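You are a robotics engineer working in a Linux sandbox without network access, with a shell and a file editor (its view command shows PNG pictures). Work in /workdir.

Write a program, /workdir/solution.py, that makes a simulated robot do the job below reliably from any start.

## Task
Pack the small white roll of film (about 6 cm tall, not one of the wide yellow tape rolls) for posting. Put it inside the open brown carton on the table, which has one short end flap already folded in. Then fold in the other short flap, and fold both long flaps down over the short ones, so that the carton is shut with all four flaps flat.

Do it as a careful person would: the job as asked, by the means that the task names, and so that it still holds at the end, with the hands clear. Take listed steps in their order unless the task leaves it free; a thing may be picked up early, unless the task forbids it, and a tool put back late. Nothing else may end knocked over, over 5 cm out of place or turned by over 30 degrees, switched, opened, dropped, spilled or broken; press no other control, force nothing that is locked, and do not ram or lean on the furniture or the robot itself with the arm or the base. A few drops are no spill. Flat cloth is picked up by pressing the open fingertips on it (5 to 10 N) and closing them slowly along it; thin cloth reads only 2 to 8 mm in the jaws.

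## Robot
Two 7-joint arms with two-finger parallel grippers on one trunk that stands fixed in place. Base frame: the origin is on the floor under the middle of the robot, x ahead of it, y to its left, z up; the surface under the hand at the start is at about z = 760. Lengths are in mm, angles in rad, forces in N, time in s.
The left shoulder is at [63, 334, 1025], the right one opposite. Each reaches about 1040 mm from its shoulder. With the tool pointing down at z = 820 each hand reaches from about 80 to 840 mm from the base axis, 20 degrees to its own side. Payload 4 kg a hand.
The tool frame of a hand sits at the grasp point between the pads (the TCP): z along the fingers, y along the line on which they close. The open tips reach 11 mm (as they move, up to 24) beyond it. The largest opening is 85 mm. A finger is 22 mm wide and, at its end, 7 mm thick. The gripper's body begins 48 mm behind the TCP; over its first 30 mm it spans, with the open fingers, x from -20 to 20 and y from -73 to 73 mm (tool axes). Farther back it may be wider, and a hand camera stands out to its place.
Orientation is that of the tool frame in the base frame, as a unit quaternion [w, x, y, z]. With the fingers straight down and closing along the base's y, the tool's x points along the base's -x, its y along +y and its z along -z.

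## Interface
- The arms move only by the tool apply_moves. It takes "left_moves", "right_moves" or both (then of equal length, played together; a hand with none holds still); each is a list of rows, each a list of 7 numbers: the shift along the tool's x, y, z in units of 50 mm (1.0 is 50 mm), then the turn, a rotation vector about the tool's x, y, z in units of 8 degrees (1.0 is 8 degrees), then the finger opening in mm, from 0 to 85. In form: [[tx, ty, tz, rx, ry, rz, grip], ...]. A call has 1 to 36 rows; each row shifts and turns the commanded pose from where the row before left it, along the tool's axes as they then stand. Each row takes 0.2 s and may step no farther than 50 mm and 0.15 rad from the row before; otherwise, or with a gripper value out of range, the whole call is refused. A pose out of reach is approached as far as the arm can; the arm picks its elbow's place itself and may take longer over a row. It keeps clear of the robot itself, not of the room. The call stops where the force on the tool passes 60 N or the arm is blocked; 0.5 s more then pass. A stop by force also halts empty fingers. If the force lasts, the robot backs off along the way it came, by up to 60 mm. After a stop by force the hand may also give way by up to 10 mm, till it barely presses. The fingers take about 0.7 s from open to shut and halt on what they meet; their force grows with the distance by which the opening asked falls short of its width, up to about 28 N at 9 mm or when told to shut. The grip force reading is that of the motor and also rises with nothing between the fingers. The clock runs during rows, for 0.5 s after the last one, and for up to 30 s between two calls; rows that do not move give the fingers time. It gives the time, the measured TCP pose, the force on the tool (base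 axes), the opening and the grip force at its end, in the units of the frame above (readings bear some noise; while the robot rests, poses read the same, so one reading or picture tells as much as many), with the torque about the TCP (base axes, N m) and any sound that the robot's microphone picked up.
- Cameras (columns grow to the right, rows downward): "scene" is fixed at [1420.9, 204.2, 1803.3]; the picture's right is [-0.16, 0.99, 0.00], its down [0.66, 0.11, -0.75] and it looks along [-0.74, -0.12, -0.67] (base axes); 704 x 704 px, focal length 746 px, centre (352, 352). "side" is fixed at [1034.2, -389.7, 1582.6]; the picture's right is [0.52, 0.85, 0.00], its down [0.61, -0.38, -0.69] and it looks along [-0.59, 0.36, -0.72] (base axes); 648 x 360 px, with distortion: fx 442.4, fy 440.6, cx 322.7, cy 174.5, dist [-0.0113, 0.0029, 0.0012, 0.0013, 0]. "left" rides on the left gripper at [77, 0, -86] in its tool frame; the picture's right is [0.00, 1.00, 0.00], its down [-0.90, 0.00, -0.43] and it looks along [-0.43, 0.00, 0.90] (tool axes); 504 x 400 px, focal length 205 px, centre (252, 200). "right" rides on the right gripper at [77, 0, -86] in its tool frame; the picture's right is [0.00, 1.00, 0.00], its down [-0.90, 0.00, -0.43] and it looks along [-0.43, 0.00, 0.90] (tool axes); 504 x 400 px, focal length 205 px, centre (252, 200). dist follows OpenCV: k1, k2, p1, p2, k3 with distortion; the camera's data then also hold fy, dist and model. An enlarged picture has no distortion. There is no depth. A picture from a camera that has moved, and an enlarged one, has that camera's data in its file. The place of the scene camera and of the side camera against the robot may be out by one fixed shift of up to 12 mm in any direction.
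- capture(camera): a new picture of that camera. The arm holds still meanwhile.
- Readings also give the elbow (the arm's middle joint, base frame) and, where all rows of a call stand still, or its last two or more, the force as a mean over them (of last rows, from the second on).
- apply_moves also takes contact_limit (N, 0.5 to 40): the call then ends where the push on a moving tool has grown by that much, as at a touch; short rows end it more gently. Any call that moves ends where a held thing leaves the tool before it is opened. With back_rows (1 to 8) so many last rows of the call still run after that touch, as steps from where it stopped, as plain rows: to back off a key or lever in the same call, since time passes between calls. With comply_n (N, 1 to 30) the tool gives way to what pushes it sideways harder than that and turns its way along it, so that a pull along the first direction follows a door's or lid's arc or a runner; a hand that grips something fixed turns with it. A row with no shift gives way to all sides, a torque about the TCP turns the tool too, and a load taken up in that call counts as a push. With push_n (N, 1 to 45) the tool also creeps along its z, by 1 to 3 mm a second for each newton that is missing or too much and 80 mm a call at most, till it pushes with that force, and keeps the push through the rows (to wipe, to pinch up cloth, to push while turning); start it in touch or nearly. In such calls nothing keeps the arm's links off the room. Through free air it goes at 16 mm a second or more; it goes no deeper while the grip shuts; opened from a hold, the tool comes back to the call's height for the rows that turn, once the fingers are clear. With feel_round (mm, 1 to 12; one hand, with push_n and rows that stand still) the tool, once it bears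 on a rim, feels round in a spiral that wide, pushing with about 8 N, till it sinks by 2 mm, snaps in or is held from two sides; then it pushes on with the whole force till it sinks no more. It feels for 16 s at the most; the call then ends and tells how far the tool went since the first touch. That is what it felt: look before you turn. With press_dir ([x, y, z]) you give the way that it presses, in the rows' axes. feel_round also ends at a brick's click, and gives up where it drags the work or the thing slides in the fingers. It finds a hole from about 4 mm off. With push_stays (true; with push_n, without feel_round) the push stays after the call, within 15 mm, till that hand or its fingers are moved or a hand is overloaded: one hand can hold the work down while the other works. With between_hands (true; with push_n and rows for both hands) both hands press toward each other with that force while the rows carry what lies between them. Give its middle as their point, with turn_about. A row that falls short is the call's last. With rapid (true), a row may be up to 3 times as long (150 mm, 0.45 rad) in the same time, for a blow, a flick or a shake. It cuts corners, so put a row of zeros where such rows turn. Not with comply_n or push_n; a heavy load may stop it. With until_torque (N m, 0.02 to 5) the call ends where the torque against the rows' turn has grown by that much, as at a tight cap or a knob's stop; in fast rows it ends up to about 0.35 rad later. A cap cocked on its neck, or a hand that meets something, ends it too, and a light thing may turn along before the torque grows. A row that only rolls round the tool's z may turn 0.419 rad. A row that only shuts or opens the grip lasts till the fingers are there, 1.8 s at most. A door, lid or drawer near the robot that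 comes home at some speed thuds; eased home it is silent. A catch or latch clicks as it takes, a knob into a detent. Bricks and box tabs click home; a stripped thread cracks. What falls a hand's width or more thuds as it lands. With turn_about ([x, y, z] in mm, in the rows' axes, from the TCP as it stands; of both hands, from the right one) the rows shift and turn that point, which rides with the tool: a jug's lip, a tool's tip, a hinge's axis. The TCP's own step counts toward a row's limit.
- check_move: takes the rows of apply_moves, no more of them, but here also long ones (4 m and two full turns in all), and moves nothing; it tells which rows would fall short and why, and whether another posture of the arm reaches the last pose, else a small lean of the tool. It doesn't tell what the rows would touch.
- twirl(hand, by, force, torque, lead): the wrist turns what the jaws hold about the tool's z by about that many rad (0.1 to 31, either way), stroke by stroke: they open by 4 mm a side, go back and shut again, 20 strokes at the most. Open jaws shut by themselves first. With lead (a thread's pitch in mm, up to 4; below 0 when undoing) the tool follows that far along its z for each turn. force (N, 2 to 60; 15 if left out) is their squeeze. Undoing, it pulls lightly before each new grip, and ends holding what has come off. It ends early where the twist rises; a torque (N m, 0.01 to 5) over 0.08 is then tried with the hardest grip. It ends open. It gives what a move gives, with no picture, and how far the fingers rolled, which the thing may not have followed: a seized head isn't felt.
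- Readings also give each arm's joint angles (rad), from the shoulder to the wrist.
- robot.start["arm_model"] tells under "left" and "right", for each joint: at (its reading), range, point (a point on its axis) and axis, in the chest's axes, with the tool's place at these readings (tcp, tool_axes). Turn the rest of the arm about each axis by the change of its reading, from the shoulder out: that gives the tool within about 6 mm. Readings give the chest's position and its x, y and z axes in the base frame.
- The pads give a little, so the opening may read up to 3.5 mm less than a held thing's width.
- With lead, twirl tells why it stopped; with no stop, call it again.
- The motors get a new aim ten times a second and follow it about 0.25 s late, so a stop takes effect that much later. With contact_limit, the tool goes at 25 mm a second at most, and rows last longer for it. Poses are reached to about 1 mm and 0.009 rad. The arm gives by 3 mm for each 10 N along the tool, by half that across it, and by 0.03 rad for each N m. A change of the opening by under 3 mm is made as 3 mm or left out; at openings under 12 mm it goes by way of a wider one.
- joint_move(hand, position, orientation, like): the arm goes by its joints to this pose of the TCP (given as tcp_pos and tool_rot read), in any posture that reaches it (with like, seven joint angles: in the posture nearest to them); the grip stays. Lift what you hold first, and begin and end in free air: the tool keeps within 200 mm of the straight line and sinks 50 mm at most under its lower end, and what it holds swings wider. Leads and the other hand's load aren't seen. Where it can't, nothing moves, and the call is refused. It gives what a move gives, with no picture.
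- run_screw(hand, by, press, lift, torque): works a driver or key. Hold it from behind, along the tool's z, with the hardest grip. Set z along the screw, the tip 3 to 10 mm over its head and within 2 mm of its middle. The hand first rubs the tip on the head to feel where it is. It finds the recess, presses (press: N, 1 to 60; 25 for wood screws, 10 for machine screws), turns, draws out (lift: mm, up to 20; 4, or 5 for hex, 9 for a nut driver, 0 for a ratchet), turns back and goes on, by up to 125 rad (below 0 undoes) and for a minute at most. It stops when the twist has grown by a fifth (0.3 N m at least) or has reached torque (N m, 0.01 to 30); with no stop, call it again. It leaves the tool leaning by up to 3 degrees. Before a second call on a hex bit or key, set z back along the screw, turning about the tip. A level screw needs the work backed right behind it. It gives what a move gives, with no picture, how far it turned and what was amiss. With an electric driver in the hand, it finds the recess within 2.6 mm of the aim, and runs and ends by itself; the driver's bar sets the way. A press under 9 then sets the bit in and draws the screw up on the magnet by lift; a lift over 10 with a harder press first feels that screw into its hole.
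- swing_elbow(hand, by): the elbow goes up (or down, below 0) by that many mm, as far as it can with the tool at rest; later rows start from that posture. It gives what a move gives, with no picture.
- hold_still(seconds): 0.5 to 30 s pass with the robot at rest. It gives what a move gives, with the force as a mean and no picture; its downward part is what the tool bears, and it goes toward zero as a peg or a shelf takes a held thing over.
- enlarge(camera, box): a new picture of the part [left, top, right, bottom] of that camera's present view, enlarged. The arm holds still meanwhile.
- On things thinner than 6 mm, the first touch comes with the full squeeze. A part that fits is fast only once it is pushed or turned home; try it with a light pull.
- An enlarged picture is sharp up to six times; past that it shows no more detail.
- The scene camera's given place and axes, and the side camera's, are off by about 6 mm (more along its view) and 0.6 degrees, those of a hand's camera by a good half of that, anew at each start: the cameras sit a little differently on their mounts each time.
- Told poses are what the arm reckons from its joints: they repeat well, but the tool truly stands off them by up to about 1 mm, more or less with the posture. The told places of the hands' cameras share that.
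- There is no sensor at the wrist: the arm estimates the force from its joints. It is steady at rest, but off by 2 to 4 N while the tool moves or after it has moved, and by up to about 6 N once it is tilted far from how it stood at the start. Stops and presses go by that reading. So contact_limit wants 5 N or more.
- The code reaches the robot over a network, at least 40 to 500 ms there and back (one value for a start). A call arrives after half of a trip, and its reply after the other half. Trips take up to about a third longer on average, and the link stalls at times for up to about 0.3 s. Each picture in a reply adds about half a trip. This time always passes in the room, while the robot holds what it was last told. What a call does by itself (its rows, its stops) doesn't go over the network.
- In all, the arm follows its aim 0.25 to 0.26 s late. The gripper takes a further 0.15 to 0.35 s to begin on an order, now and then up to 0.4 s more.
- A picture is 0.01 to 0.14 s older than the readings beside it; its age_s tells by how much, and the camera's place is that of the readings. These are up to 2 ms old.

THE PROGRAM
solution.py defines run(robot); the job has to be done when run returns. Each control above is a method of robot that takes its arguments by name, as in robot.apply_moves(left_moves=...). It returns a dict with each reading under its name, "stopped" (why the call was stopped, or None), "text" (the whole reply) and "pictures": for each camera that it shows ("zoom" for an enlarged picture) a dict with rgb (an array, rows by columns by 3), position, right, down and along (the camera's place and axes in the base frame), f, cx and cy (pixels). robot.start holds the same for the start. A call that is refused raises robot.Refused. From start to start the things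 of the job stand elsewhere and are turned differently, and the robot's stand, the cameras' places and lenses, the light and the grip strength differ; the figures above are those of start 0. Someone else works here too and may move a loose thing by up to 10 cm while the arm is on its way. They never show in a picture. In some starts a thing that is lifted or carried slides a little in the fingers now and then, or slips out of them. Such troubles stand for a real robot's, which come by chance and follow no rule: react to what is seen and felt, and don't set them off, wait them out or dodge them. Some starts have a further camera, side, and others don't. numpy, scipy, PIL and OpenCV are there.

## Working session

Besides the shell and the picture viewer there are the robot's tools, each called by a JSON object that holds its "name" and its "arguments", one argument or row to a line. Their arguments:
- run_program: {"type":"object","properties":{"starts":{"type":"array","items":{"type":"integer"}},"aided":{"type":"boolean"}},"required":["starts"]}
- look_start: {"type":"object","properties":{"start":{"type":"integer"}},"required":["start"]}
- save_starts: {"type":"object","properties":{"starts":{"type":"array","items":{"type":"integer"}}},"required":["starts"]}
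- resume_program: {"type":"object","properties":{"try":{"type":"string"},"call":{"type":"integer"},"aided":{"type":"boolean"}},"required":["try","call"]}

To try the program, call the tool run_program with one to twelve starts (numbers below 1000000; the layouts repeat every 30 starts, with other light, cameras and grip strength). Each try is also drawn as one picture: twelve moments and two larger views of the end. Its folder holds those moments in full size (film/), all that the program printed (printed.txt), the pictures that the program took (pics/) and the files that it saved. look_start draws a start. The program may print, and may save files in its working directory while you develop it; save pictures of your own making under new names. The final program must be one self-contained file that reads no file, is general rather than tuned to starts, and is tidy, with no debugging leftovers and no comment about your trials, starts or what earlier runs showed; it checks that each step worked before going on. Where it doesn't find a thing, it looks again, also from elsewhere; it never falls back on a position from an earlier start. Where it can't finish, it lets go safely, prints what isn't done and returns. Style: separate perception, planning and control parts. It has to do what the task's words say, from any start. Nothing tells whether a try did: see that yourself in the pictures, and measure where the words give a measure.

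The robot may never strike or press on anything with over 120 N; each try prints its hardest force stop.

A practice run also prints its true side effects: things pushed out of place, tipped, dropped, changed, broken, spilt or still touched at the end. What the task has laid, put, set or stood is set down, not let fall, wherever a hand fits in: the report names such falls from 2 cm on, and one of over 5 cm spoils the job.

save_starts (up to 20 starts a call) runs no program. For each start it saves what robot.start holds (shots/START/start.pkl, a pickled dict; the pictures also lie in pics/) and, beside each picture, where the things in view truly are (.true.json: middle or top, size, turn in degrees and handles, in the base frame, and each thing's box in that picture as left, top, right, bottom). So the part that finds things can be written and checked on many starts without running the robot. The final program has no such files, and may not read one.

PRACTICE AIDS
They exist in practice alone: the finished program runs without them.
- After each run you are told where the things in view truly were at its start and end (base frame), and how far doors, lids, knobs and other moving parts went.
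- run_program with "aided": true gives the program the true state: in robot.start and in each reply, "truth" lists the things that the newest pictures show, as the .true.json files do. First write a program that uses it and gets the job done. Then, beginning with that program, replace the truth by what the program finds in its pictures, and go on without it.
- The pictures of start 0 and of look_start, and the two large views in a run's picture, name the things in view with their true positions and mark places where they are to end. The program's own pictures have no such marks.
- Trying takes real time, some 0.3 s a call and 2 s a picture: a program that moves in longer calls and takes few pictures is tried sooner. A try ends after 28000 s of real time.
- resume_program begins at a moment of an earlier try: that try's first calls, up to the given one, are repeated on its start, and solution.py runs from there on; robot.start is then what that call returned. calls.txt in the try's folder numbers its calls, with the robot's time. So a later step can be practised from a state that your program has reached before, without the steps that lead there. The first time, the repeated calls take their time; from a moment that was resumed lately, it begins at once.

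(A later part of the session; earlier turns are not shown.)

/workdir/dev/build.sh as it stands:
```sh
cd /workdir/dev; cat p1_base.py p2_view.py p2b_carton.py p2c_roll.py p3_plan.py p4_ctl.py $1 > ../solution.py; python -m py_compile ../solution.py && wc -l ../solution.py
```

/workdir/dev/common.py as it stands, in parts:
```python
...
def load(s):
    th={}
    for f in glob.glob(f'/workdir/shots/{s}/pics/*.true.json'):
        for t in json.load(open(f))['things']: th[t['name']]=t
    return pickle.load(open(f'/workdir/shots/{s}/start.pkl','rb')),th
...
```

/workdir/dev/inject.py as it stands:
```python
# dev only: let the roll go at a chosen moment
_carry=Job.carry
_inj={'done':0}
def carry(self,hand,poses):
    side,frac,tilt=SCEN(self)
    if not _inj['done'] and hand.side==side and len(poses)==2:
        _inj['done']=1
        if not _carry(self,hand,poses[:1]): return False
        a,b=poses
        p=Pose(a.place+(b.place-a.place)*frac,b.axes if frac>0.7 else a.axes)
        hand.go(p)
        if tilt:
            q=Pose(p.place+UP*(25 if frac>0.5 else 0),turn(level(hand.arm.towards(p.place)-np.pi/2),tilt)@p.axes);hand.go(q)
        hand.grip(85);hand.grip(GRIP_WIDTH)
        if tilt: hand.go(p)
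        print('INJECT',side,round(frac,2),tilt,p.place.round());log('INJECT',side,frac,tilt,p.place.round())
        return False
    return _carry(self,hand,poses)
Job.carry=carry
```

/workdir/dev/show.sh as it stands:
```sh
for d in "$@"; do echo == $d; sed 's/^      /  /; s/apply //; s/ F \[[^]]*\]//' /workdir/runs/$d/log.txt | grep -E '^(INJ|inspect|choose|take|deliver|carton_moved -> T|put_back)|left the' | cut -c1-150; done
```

{"name": "run_program", "arguments": {
  "starts": [114,106,123],
  "aided": true
}}

```text
start 114: the program ran to its end; ended at 329 s after 147 calls; force stops 0; side effects: none; picture: runs/020_start114/film.png
truly, at the start (base frame, mm): white film roll middle [878.0, 265.0, 792.0], turned -90.0 degrees; mailer carton middle [677.0, -464.0, 796.0], turned 11.0 degrees; mailer carton left flap middle [521.0, -496.0, 893.0], turned to 7.0 degrees (shut -90.0, open 60.0); mailer carton front flap middle [702.0, -590.0, 897.0], turned to 6.0 degrees (shut -90.0, open 60.0); mailer carton back flap middle [652.0, -340.0, 898.0], turned to 4.0 degrees (shut -90.0, open 60.0); white ballpoint pen middle [582.0, 341.0, 766.0], turned -93.0 degrees; yellow parcel tape middle [536.0, 284.0, 784.0], turned -90.0 degrees; black divider board middle [672.0, 247.0, 835.0], turned -111.0 degrees; mat grip pack middle [669.0, 285.0, 776.0], turned -93.0 degrees; mat grip pack middle [671.0, 240.0, 776.0], turned -93.0 degrees; white ballpoint pen middle [732.0, 323.0, 766.0], turned -91.0 degrees; amber parcel tape middle [518.0, 179.0, 782.0], turned -90.0 degrees; black grip box middle [697.0, 217.0, 797.0], turned -93.0 degrees; mat grip pack middle [661.0, 196.0, 776.0], turned -93.0 degrees; mat grip pack middle [669.0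, 195.0, 768.0], turned -93.0 degrees; grey doormat middle [768.0, 657.0, 775.0], its own corners [[384.0, 951.0, 730.0], [380.0, 433.0, 731.0], [1163.0, 376.0, 778.0], [1179.0, 861.0, 778.0]], 100% lying open
truly, at the end (base frame, mm): white film roll middle [621.0, -473.0, 797.0], turned -97.0 degrees; mailer carton middle [677.0, -464.0, 796.0], turned 11.0 degrees; mailer carton left flap middle [588.0, -482.0, 832.0], turned to -90.0 degrees (shut -90.0, open 60.0); mailer carton front flap middle [689.0, -524.0, 837.0], turned to -90.0 degrees (shut -90.0, open 60.0); mailer carton back flap middle [665.0, -404.0, 837.0], turned to -90.0 degrees (shut -90.0, open 60.0)
truly, parts that move: mailer carton left flap turns from -90 (shut) to 60 (open) degrees: 7 at the start, -90 to 7 on the way, -90 at the end; mailer carton front flap turns from -90 (shut) to 60 (open) degrees: 6 at the start, -90 to 6.1 on the way, -90 at the end; mailer carton back flap turns from -90 (shut) to 60 (open) degrees: 4 at the start, -90 to 4 on the way, -90 at the end; mailer carton right flap turns from -90 (shut) to 60 (open) degrees: -90 at the start, -90 to -90 on the way, -90 at the end; stapler arm turns from 0 (shut) to 9 (open) degrees: -0 at the start, -0 to -0 on the way, -0 at the end
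The roll slipped out of the fingers on its way.
The roll slipped out of the fingers on its way.
The roll is packed and the carton is shut.

start 106: the program ran to its end; ended at 308 s after 137 calls; force stops 0; side effects: none; picture: runs/020_start106/film.png
truly, at the start (base frame, mm): white film roll middle [688.0, 394.0, 792.0], turned 90.0 degrees; mailer carton middle [538.0, -339.0, 796.0], turned -82.0 degrees; mailer carton left flap middle [514.0, -181.0, 893.0], turned to 7.0 degrees (shut -90.0, open 60.0); mailer carton front flap middle [411.0, -358.0, 897.0], turned to 6.0 degrees (shut -90.0, open 60.0); mailer carton back flap middle [663.0, -320.0, 898.0], turned to 4.0 degrees (shut -90.0, open 60.0); mailer carton right flap middle [551.0, -429.0, 832.0], turned to -90.0 degrees (shut -90.0, open 60.0); shipping label middle [505.0, 115.0, 761.0], its own corners [[464.0, 52.0, 761.0], [540.0, 48.0, 761.0], [546.0, 178.0, 761.0], [470.0, 182.0, 761.0]], 100% lying open; dispatch pad middle [370.0, 130.0, 764.0], turned -94.0 degrees
truly, at the end (base frame, mm): white film roll middle [526.0, -285.0, 797.0], turned -118.0 degrees; mailer carton middle [538.0, -339.0, 796.0], turned -82.0 degrees; mailer carton left flap middle [525.0, -249.0, 832.0], turned to -90.0 degrees (shut -90.0, open 60.0); mailer carton front flap middle [477.0, -348.0, 837.0], turned to -90.0 degrees (shut -90.0, open 60.0); mailer carton back flap middle [599.0, -330.0, 837.0], turned to -90.0 degrees (shut -90.0, open 60.0); yellow parcel tape middle [336.0, 434.0, 784.0], turned -90.0 degrees; white ballpoint pen middle [382.0, 491.0, 766.0], turned -93.0 degrees; black divider board middle [472.0, 397.0, 835.0], turned -111.0 degrees
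truly, parts that move: mailer carton left flap turns from -90 (shut) to 60 (open) degrees: 7 at the start, -90 to 7 on the way, -90 at the end; mailer carton front flap turns from -90 (shut) to 60 (open) degrees: 6 at the start, -90 to 6.1 on the way, -90 at the end; mailer carton back flap turns from -90 (shut) to 60 (open) degrees: 4 at the start, -90 to 4 on the way, -90 at the end; mailer carton right flap turns from -90 (shut) to 60 (open) degrees: -90 at the start, -90 to -90 on the way, -90 at the end; stapler arm turns from 0 (shut) to 9 (open) degrees: -0 at the start, -0 to -0 on the way, -0 at the end; parcel scale tare button slides from 0 (shut) to 2 (open) mm: -0 at the start, -0 to -0 on the way, -0 at the end
The roll was not gripped where it had been seen; looking for it again.
The roll is packed and the carton is shut.

start 123: the program ran to its end; ended at 287 s after 122 calls; force stops 0; side effects: none; picture: runs/020_start123/film.png
truly, at the start (base frame, mm): white film roll middle [778.0, 415.0, 792.0], turned -90.0 degrees; mailer carton middle [575.0, -383.0, 796.0], turned 132.0 degrees; mailer carton left flap middle [682.0, -501.0, 893.0], turned to 7.0 degrees (shut -90.0, open 60.0); mailer carton front flap middle [670.0, -297.0, 897.0], turned to 6.0 degrees (shut -90.0, open 60.0); mailer carton back flap middle [482.0, -468.0, 898.0], turned to 4.0 degrees (shut -90.0, open 60.0); black divider board middle [572.0, 397.0, 835.0], turned -111.0 degrees; yellow parcel tape middle [436.0, 434.0, 784.0], turned -90.0 degrees; mat grip pack middle [569.0, 435.0, 776.0], turned -93.0 degrees; mat grip pack middle [571.0, 390.0, 776.0], turned -93.0 degrees; white ballpoint pen middle [482.0, 491.0, 766.0], turned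 -93.0 degrees; black grip box middle [597.0, 367.0, 797.0], turned -93.0 degrees; mat grip pack middle [561.0, 346.0, 776.0], turned -93.0 degrees; white ballpoint pen middle [632.0, 473.0, 766.0], turned -91.0 degrees; amber parcel tape middle [418.0, 329.0, 782.0], turned -90.0 degrees; mat grip pack middle [563.0, 301.0, 776.0], turned -93.0 degrees; mat grip pack middle [559.0, 301.0, 768.0], turned -93.0 degrees
truly, at the end (base frame, mm): white film roll middle [598.0, -443.0, 797.0], turned -161.0 degrees; mailer carton middle [575.0, -383.0, 796.0], turned 132.0 degrees; mailer carton left flap middle [636.0, -450.0, 832.0], turned to -90.0 degrees (shut -90.0, open 60.0); mailer carton front flap middle [621.0, -342.0, 837.0], turned to -90.0 degrees (shut -90.0, open 60.0); mailer carton back flap middle [530.0, -424.0, 837.0], turned to -90.0 degrees (shut -90.0, open 60.0)
truly, parts that move: mailer carton left flap turns from -90 (shut) to 60 (open) degrees: 7 at the start, -90 to 7 on the way, -90 at the end; mailer carton front flap turns from -90 (shut) to 60 (open) degrees: 6 at the start, -90 to 6.1 on the way, -90 at the end; mailer carton back flap turns from -90 (shut) to 60 (open) degrees: 4 at the start, -90 to 4 on the way, -90 at the end; mailer carton right flap turns from -90 (shut) to 60 (open) degrees: -90 at the start, -90 to -90 on the way, -90 at the end; stapler arm turns from 0 (shut) to 9 (open) degrees: -0 at the start, -0 to -0 on the way, -0 at the end; parcel scale tare button slides from 0 (shut) to 2 (open) mm: -0 at the start, -0 to -0 on the way, -0 at the end
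The roll slipped out of the fingers on its way.
The roll is packed and the carton is shut.
```

```bash
cd /workdir/dev && sh show.sh 020_start114 020_start106 020_start123; echo; sed 's/^      /  /; s/apply //; s/ F \[[^]]*\]//' ../runs/020_start114/log.txt | sed -n '30,125p' | grep -v "search_roll\|measure" | cut -c1-170
```

```text
== 020_start114
inspect -> [0.79, Roll[882.5 262.1 792.7]S] (2.7s)
choose_grasp -> [left, Pose[882. 262. 807.]lean40, [ 695. -180.  760.]] (0.4s)
take -> Roll[880.6 261.6 792. ]S (0.5s)
  31 87.2 left [701.9, -165.7, 917.5] w 39.6 0.1 ([714.0, -129.0, 791.0], 0) stopped in row 22 (left hand): the held thing left the tool; the comma ['
deliver -> False (0.0s)
inspect -> [0.70, Roll[ 713.1 -127.9  789.2]S] (5.6s)
choose_grasp -> [right, Pose[ 713. -128.  807.]lean8, None] (0.2s)
take -> Roll[ 712.4 -127.6  792. ]S (0.7s)
  55 129.9 right [712.5, -126.2, 929.6] w 39.6 0.1 ([712.0, -127.0, 791.0], 0) stopped in row 6 (right hand): the held thing left the tool; the comma 
deliver -> False (0.2s)
inspect -> [0.73, Roll[ 710.9 -124.8  788.7]S] (6.8s)
choose_grasp -> [right, Pose[ 711. -125.  807.]lean8, None] (0.3s)
take -> Roll[ 710.5 -125.5  792. ]S (0.7s)
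deliver -> True (0.5s)
inspect -> [0.82, Roll[ 621.  -471.6  794.9]S] (0.9s)
== 020_start106
inspect -> [0.75, Roll[687.4 395.2 789.4]S] (3.5s)
choose_grasp -> [left, Pose[687. 395. 807.]lean0, [550. -35. 760.]] (0.5s)
take -> Roll[685.8 394.9 792. ]S (0.6s)
deliver -> True (0.0s)
inspect -> [0.71, Roll[550.  -37.3 789.5]S] (6.1s)
choose_grasp -> [right, Pose[550. -37. 807.]lean0, None] (0.3s)
take -> None (0.4s)
inspect -> [0.67, Roll[ 586.  -102.   788.1]S] (4.9s)
choose_grasp -> [right, Pose[ 586. -102.  807.]lean0, None] (0.6s)
take -> Roll[ 587.8 -102.9  792. ]S (0.5s)
deliver -> True (0.4s)
inspect -> [0.66, Roll[ 525.2 -287.1  796.3]S] (1.4s)
== 020_start123
inspect -> [0.78, Roll[777.9 412.6 791. ]S] (2.5s)
choose_grasp -> [left, Pose[778. 413. 807.]lean16, [600. -40. 760.]] (0.5s)
take -> Roll[777.6 412.6 792. ]S (0.6s)
  31 85.1 left [603.9, -26.3, 915.6] w 40.0 0.0 ([617.0, 8.0, 792.0], 0) stopped in row 23 (left hand): the held thing left the tool; the comma ['hear
deliver -> False (0.0s)
inspect -> [0.71, Roll[616.1   8.2 790.2]S] (5.1s)
choose_grasp -> [right, Pose[616.   8. 807.]lean0, None] (0.2s)
take -> Roll[614.7   7.4 792. ]S (0.6s)
deliver -> True (0.5s)
inspect -> [0.78, Roll[ 597.2 -442.6  797.7]S] (1.0s)

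  19 joint 64.3 right [283.2, -612.1, 1179.8] w 85.2 0.0 ([878.0, 265.0, 792.0], 0)  
  20 joint 68.2 left [882.3, 263.2, 1080.3] w 85.2 0.1 ([878.0, 265.0, 792.0], 0)  
  21 70.3 left [883.4, 260.4, 975.9] w 85.2 0.1 ([878.0, 265.0, 792.0], 0)  
  22 71.6 left [883.3, 260.5, 976.3] w 85.2 0.1 ([878.0, 265.0, 792.0], 0)  
  23 pic left 12 ([878.0, 265.0, 792.0], 0, -90.0)
track_roll -> Roll[880.6 261.5 796.4]S (0.1s)
  24 73.3 left [880.5, 260.6, 872.9] w 85.2 0.0 ([878.0, 265.0, 792.0], 0)  
  25 pic left 13 ([878.0, 265.0, 792.0], 0, -90.0)
track_roll -> Roll[880.6 261.6 793.7]S (0.2s)
  26 74.6 left [880.9, 263.1, 861.9] w 85.2 0.0 ([878.0, 265.0, 792.0], 0)  
  27 77.4 left [880.4, 261.4, 806.0] w 85.2 0.1 ([878.0, 265.0, 792.0], 0)  
  28 pic left 14 ([878.0, 265.0, 792.0], 0, -90.0)
track_roll -> Roll[880.6 261.6 793.2]S (0.2s)
  29 79.6 left [880.4, 261.8, 806.9] w 57.1 35.9 ([877.0, 262.0, 792.0], 0)  
take -> Roll[880.6 261.6 792. ]S (0.5s)
carrying_height -> 916.90 (0.0s)
  30 82.2 left [880.0, 261.3, 917.4] w 57.1 35.7 ([877.0, 262.0, 902.0], 0)  
  31 87.2 left [701.9, -165.7, 917.5] w 39.6 0.1 ([714.0, -129.0, 791.0], 0) stopped in row 22 (left hand): the held thing left the tool; the comma ['heard: thud']
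  32 88.5 left [701.9, -165.6, 917.5] w 39.6 0.1 ([714.0, -129.0, 791.0], 0)  
deliver -> False (0.0s)
  33 90.3 left [701.3, -166.2, 1079.4] w 39.6 0.1 ([714.0, -129.0, 791.0], 0)  
  34 joint 96.5 left [283.7, 612.4, 1179.8] w 39.6 0.2 ([714.0, -129.0, 791.0], 0)  
  35 pic scene 15 ([714.0, -129.0, 791.0], 0, -92.0)
  36 pic side 16 ([714.0, -129.0, 791.0], 0, -92.0)
  37 joint 99.8 right [621.5, -454.2, 1148.2] w 85.2 0.0 ([714.0, -129.0, 791.0], 0)  
  38 pic right 17 ([714.0, -129.0, 791.0], 0, -92.0)
locate_carton -> None (1.8s)
  39 joint 103.8 right [652.1, -178.3, 1079.8] w 85.2 0.0 ([714.0, -129.0, 791.0], 0)  
  40 105.8 right [654.1, -177.9, 1006.8] w 85.2 0.1 ([714.0, -129.0, 791.0], 0)  
  41 pic right 18 ([714.0, -129.0, 791.0], 0, -92.0)
  42 110.3 right [706.9, -38.4, 1007.1] w 85.2 0.0 ([714.0, -129.0, 791.0], 0)  
  43 pic right 19 ([714.0, -129.0, 791.0], 0, -92.0)
best_of_pair -> [0.70, Roll[ 713.1 -127.9  789.2]S] (0.9s)
inspect -> [0.70, Roll[ 713.1 -127.9  789.2]S] (5.6s)
find_roll -> Roll[ 713.1 -127.9  789.2]S (5.6s)
choose_grasp -> [right, Pose[ 713. -128.  807.]lean8, None] (0.2s)
  44 114.7 right [706.4, -39.0, 1078.8] w 85.2 0.1 ([714.0, -129.0, 791.0], 0)  
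  45 joint 116.9 right [665.3, -142.4, 1076.8] w 85.2 0.1 ([714.0, -129.0, 791.0], 0)  
  46 118.3 right [712.6, -128.4, 977.1] w 85.2 0.0 ([714.0, -129.0, 791.0], 0)  
  47 119.6 right [712.3, -128.5, 976.6] w 85.2 0.2 ([714.0, -129.0, 791.0], 0)  
  48 pic right 20 ([714.0, -129.0, 791.0], 0, -92.0)
track_roll -> Roll[ 712.4 -127.8  787. ]S (0.2s)
  49 121.5 right [713.1, -127.0, 872.1] w 85.2 0.0 ([714.0, -129.0, 791.0], 0)  
  50 pic right 21 ([714.0, -129.0, 791.0], 0, -92.0)
track_roll -> Roll[ 712.4 -127.6  785.8]S (0.2s)
  51 122.8 right [712.4, -128.6, 861.7] w 85.2 0.1 ([714.0, -129.0, 791.0], 0)  
  52 125.6 right [711.6, -127.2, 807.2] w 85.2 0.0 ([714.0, -129.0, 791.0], 0)  
  53 pic right 22 ([714.0, -129.0, 791.0], 0, -92.0)
track_roll -> Roll[ 713.3 -127.7  787.3]S (0.2s)
  54 128.1 right [711.7, -127.3, 807.2] w 57.6 35.8 ([713.0, -127.0, 791.0], 0)  
take -> Roll[ 712.4 -127.6  792. ]S (0.7s)
carrying_height -> 1057.20 (0.0s)
  55 129.9 right [712.5, -126.2, 929.6] w 39.6 0.1 ([712.0, -127.0, 791.0], 0) stopped in row 6 (right hand): the held thing left the tool; the comma 
  56 131.2 right [712.6, -126.2, 929.7] w 39.6 0.0 ([712.0, -127.0, 791.0], 0)  
deliver -> False (0.2s)
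  57 132.9 right [712.0, -125.7, 1051.6] w 39.6 0.1 ([712.0, -127.0, 791.0], 0)  
  58 joint 136.8 right [283.6, -612.0, 1180.0] w 39.6 0.0 ([712.0, -127.0, 791.0], 0)  
  59 pic scene 23 ([712.0, -127.0, 791.0], 0, -80.0)
  60 pic side 24 ([712.0, -127.0, 791.0], 0, -80.0)
  61 joint 140.6 right [622.1, -453.0, 1148.4] w 39.6 0.0 ([712.0, -127.0, 791.0], 0)  
  62 142.4 right [622.1, -453.0, 1148.4] w 85.2 0.1 ([712.0, -127.0, 791.0], 0)  
  63 pic right 25 ([712.0, -127.0, 791.0], 0, -80.0)
locate_carton -> None (2.0s)
  64 joint 146.6 right [664.1, -140.6, 1080.2] w 85.2 0.1 ([712.0, -127.0, 791.0], 0)  
  65 148.6 right [665.6, -142.0, 1006.3] w 85.2 0.2 ([712.0, -127.0, 791.0], 0)  
  66 pic right 26 ([712.0, -127.0, 791.0], 0, -80.0)
  67 153.6 right [662.8, 29.5, 1006.3] w 85.2 0.0 ([712.0, -127.0, 791.0], 0)  
  68 pic right 27 ([712.0, -127.0, 791.0], 0, -80.0)
best_of_pair -> [0.73, Roll[ 710.9 -124.8  788.7]S] (1.0s)
inspect -> [0.73, Roll[ 710.9 -124.8  788.7]S] (6.8s)
find_roll -> Roll[ 710.9 -124.8  788.7]S (6.8s)
choose_grasp -> [right, Pose[ 711. -125.  807.]lean8, None] (0.3s)
  69 159.1 right [662.5, 29.1, 1079.8] w 85.2 0.1 ([712.0, -127.0, 791.0], 0)  
  70 joint 161.1 right [662.9, -139.9, 1077.0] w 85.2 0.1 ([712.0, -127.0, 791.0], 0)  
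  71 162.7 right [711.1, -124.6, 975.7] w 85.2 0.1 ([712.0, -127.0, 791.0], 0)  
  72 163.9 right [711.1, -124.6, 976.2] w 85.2 0.1 ([712.0, -127.0, 791.0], 0)  
  73 pic right 28 ([712.0, -127.0, 791.0], 0, -80.0)
track_roll -> Roll[ 710.3 -125.6  787.3]S (0.2s)
  74 165.9 right [710.1, -126.5, 871.8] w 85.2 0.0 ([712.0, -127.0, 791.0], 0)  
  75 pic right 29 ([712.0, -127.0, 791.0], 0, -80.0)
track_roll -> Roll[ 710.5 -125.5  786.9]S (0.2s)
  76 167.2 right [710.5, -125.0, 862.5] w 85.2 0.1 ([712.0, -127.0, 791.0], 0)  
  77 170.2 right [711.4, -125.0, 806.1] w 85.2 0.1 ([712.0, -127.0, 791.0], 0)  
  78 pic right 30 ([712.0, -127.0, 791.0], 0, -80.0)
track_roll -> Roll[ 712.1 -125.   788.3]S (0.2s)
  79 172.5 right [711.3, -125.1, 807.2] w 57.1 35.5 ([711.0, -125.0, 791.0], 0)  
take -> Roll[ 710.5 -125.5  792. ]S (0.7s)
carrying_height -> 1057.20 (0.1s)
  80 175.8 right [711.1, -125.0, 1055.9] w 56.4 35.5 ([712.0, -125.0, 1039.0], 0)  
  81 179.9 right [619.2, -473.6, 1058.0] w 56.4 35.7 ([621.0, -474.0, 1042.0], 0)  
```

{"name": "save_starts", "arguments": {
  "starts": [114]
}}

```text
shots/114: start.pkl, pics/000_scene.true.json, pics/000_right.true.json, pics/000_left.true.json, pics/000_side.true.json
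```

```bash
cd /workdir/dev && python - <<'EOF'
import pickle,json
s=pickle.load(open('/workdir/shots/114/start.pkl','rb'))
keep={k:v for k,v in s.items() if k not in('pictures','truth','text')}
open('resume.py','w').write(f'''

_BASE={json.loads(json.dumps(keep,default=lambda o:o.tolist()))!r}
_run2=run
class _Res:
    def __init__(s,r):
        s.r=r;s.Refused=r.Refused;o=r.hold_still(seconds=0.5)
        s.start={{**_BASE,**r.start,**o,'arm_model':_BASE['arm_model'],'pictures':{{c:r.capture(camera=c)['pictures'][c] for c in('scene','side')}}}}
    def __getattr__(s,n): return getattr(s.r,n)
def run(robot): _run2(_Res(robot))
''')
EOF
sh build.sh "spy.py resume.py"
```

```text
1365 ../solution.py
```

{"name": "resume_program", "arguments": {
  "try": "018_start114",
  "call": 33,
  "aided": true
}}

```text
start 114: the program ran to its end; ended at 300 s after 94 calls; force stops 0; side effects: none; picture: runs/022_start114/film.png
truly, at the start (base frame, mm): white film roll middle [878.0, 265.0, 792.0], turned -90.0 degrees; mailer carton middle [677.0, -464.0, 796.0], turned 11.0 degrees; mailer carton left flap middle [521.0, -496.0, 893.0], turned to 7.0 degrees (shut -90.0, open 60.0); mailer carton front flap middle [702.0, -590.0, 897.0], turned to 6.0 degrees (shut -90.0, open 60.0); mailer carton back flap middle [652.0, -340.0, 898.0], turned to 4.0 degrees (shut -90.0, open 60.0); white ballpoint pen middle [582.0, 341.0, 766.0], turned -93.0 degrees; yellow parcel tape middle [536.0, 284.0, 784.0], turned -90.0 degrees; black divider board middle [672.0, 247.0, 835.0], turned -111.0 degrees; mat grip pack middle [669.0, 285.0, 776.0], turned -93.0 degrees; mat grip pack middle [671.0, 240.0, 776.0], turned -93.0 degrees; white ballpoint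 pen middle [732.0, 323.0, 766.0], turned -91.0 degrees; amber parcel tape middle [518.0, 179.0, 782.0], turned -90.0 degrees; black grip box middle [697.0, 217.0, 797.0], turned -93.0 degrees; mat grip pack middle [661.0, 196.0, 776.0], turned -93.0 degrees; mat grip pack middle [669.0, 195.0, 768.0], turned -93.0 degrees; grey doormat middle [768.0, 657.0, 775.0], its own corners [[384.0, 951.0, 730.0], [380.0, 433.0, 731.0], [1163.0, 376.0, 778.0], [1179.0, 861.0, 778.0]], 100% lying open
truly, at the end (base frame, mm): white film roll middle [621.0, -446.0, 794.0], turned -80.0 degrees; mailer carton middle [677.0, -464.0, 796.0], turned 11.0 degrees; mailer carton left flap middle [588.0, -482.0, 832.0], turned to -90.0 degrees (shut -90.0, open 60.0); mailer carton front flap middle [689.0, -524.0, 837.0], turned to -90.0 degrees (shut -90.0, open 60.0); mailer carton back flap middle [665.0, -404.0, 837.0], turned to -90.0 degrees (shut -90.0, open 60.0)
truly, parts that move: mailer carton left flap turns from -90 (shut) to 60 (open) degrees: 7 at the start, -90 to 7 on the way, -90 at the end; mailer carton front flap turns from -90 (shut) to 60 (open) degrees: 6 at the start, -90 to 6.1 on the way, -90 at the end; mailer carton back flap turns from -90 (shut) to 60 (open) degrees: 4 at the start, -90 to 4 on the way, -90 at the end; mailer carton right flap turns from -90 (shut) to 60 (open) degrees: -90 at the start, -90 to -90 on the way, -90 at the end; stapler arm turns from 0 (shut) to 9 (open) degrees: -0 at the start, -0 to -0 on the way, -0 at the end
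The roll is packed and the carton is shut.
```

```bash
cd /workdir/dev && cat > scen2.py <<'EOF'
def SCEN(job):
    k=int(job.robot.start['pictures']['scene']['rgb'].sum())
    r=np.random.default_rng(k)
    if r.random()<0.65: return 'left',r.uniform(0.1,1.0),0.75
    return 'right',r.uniform(0.0,0.35),0.75
EOF
sh build.sh "spy.py inject.py scen2.py"
```

```text
1379 ../solution.py
```

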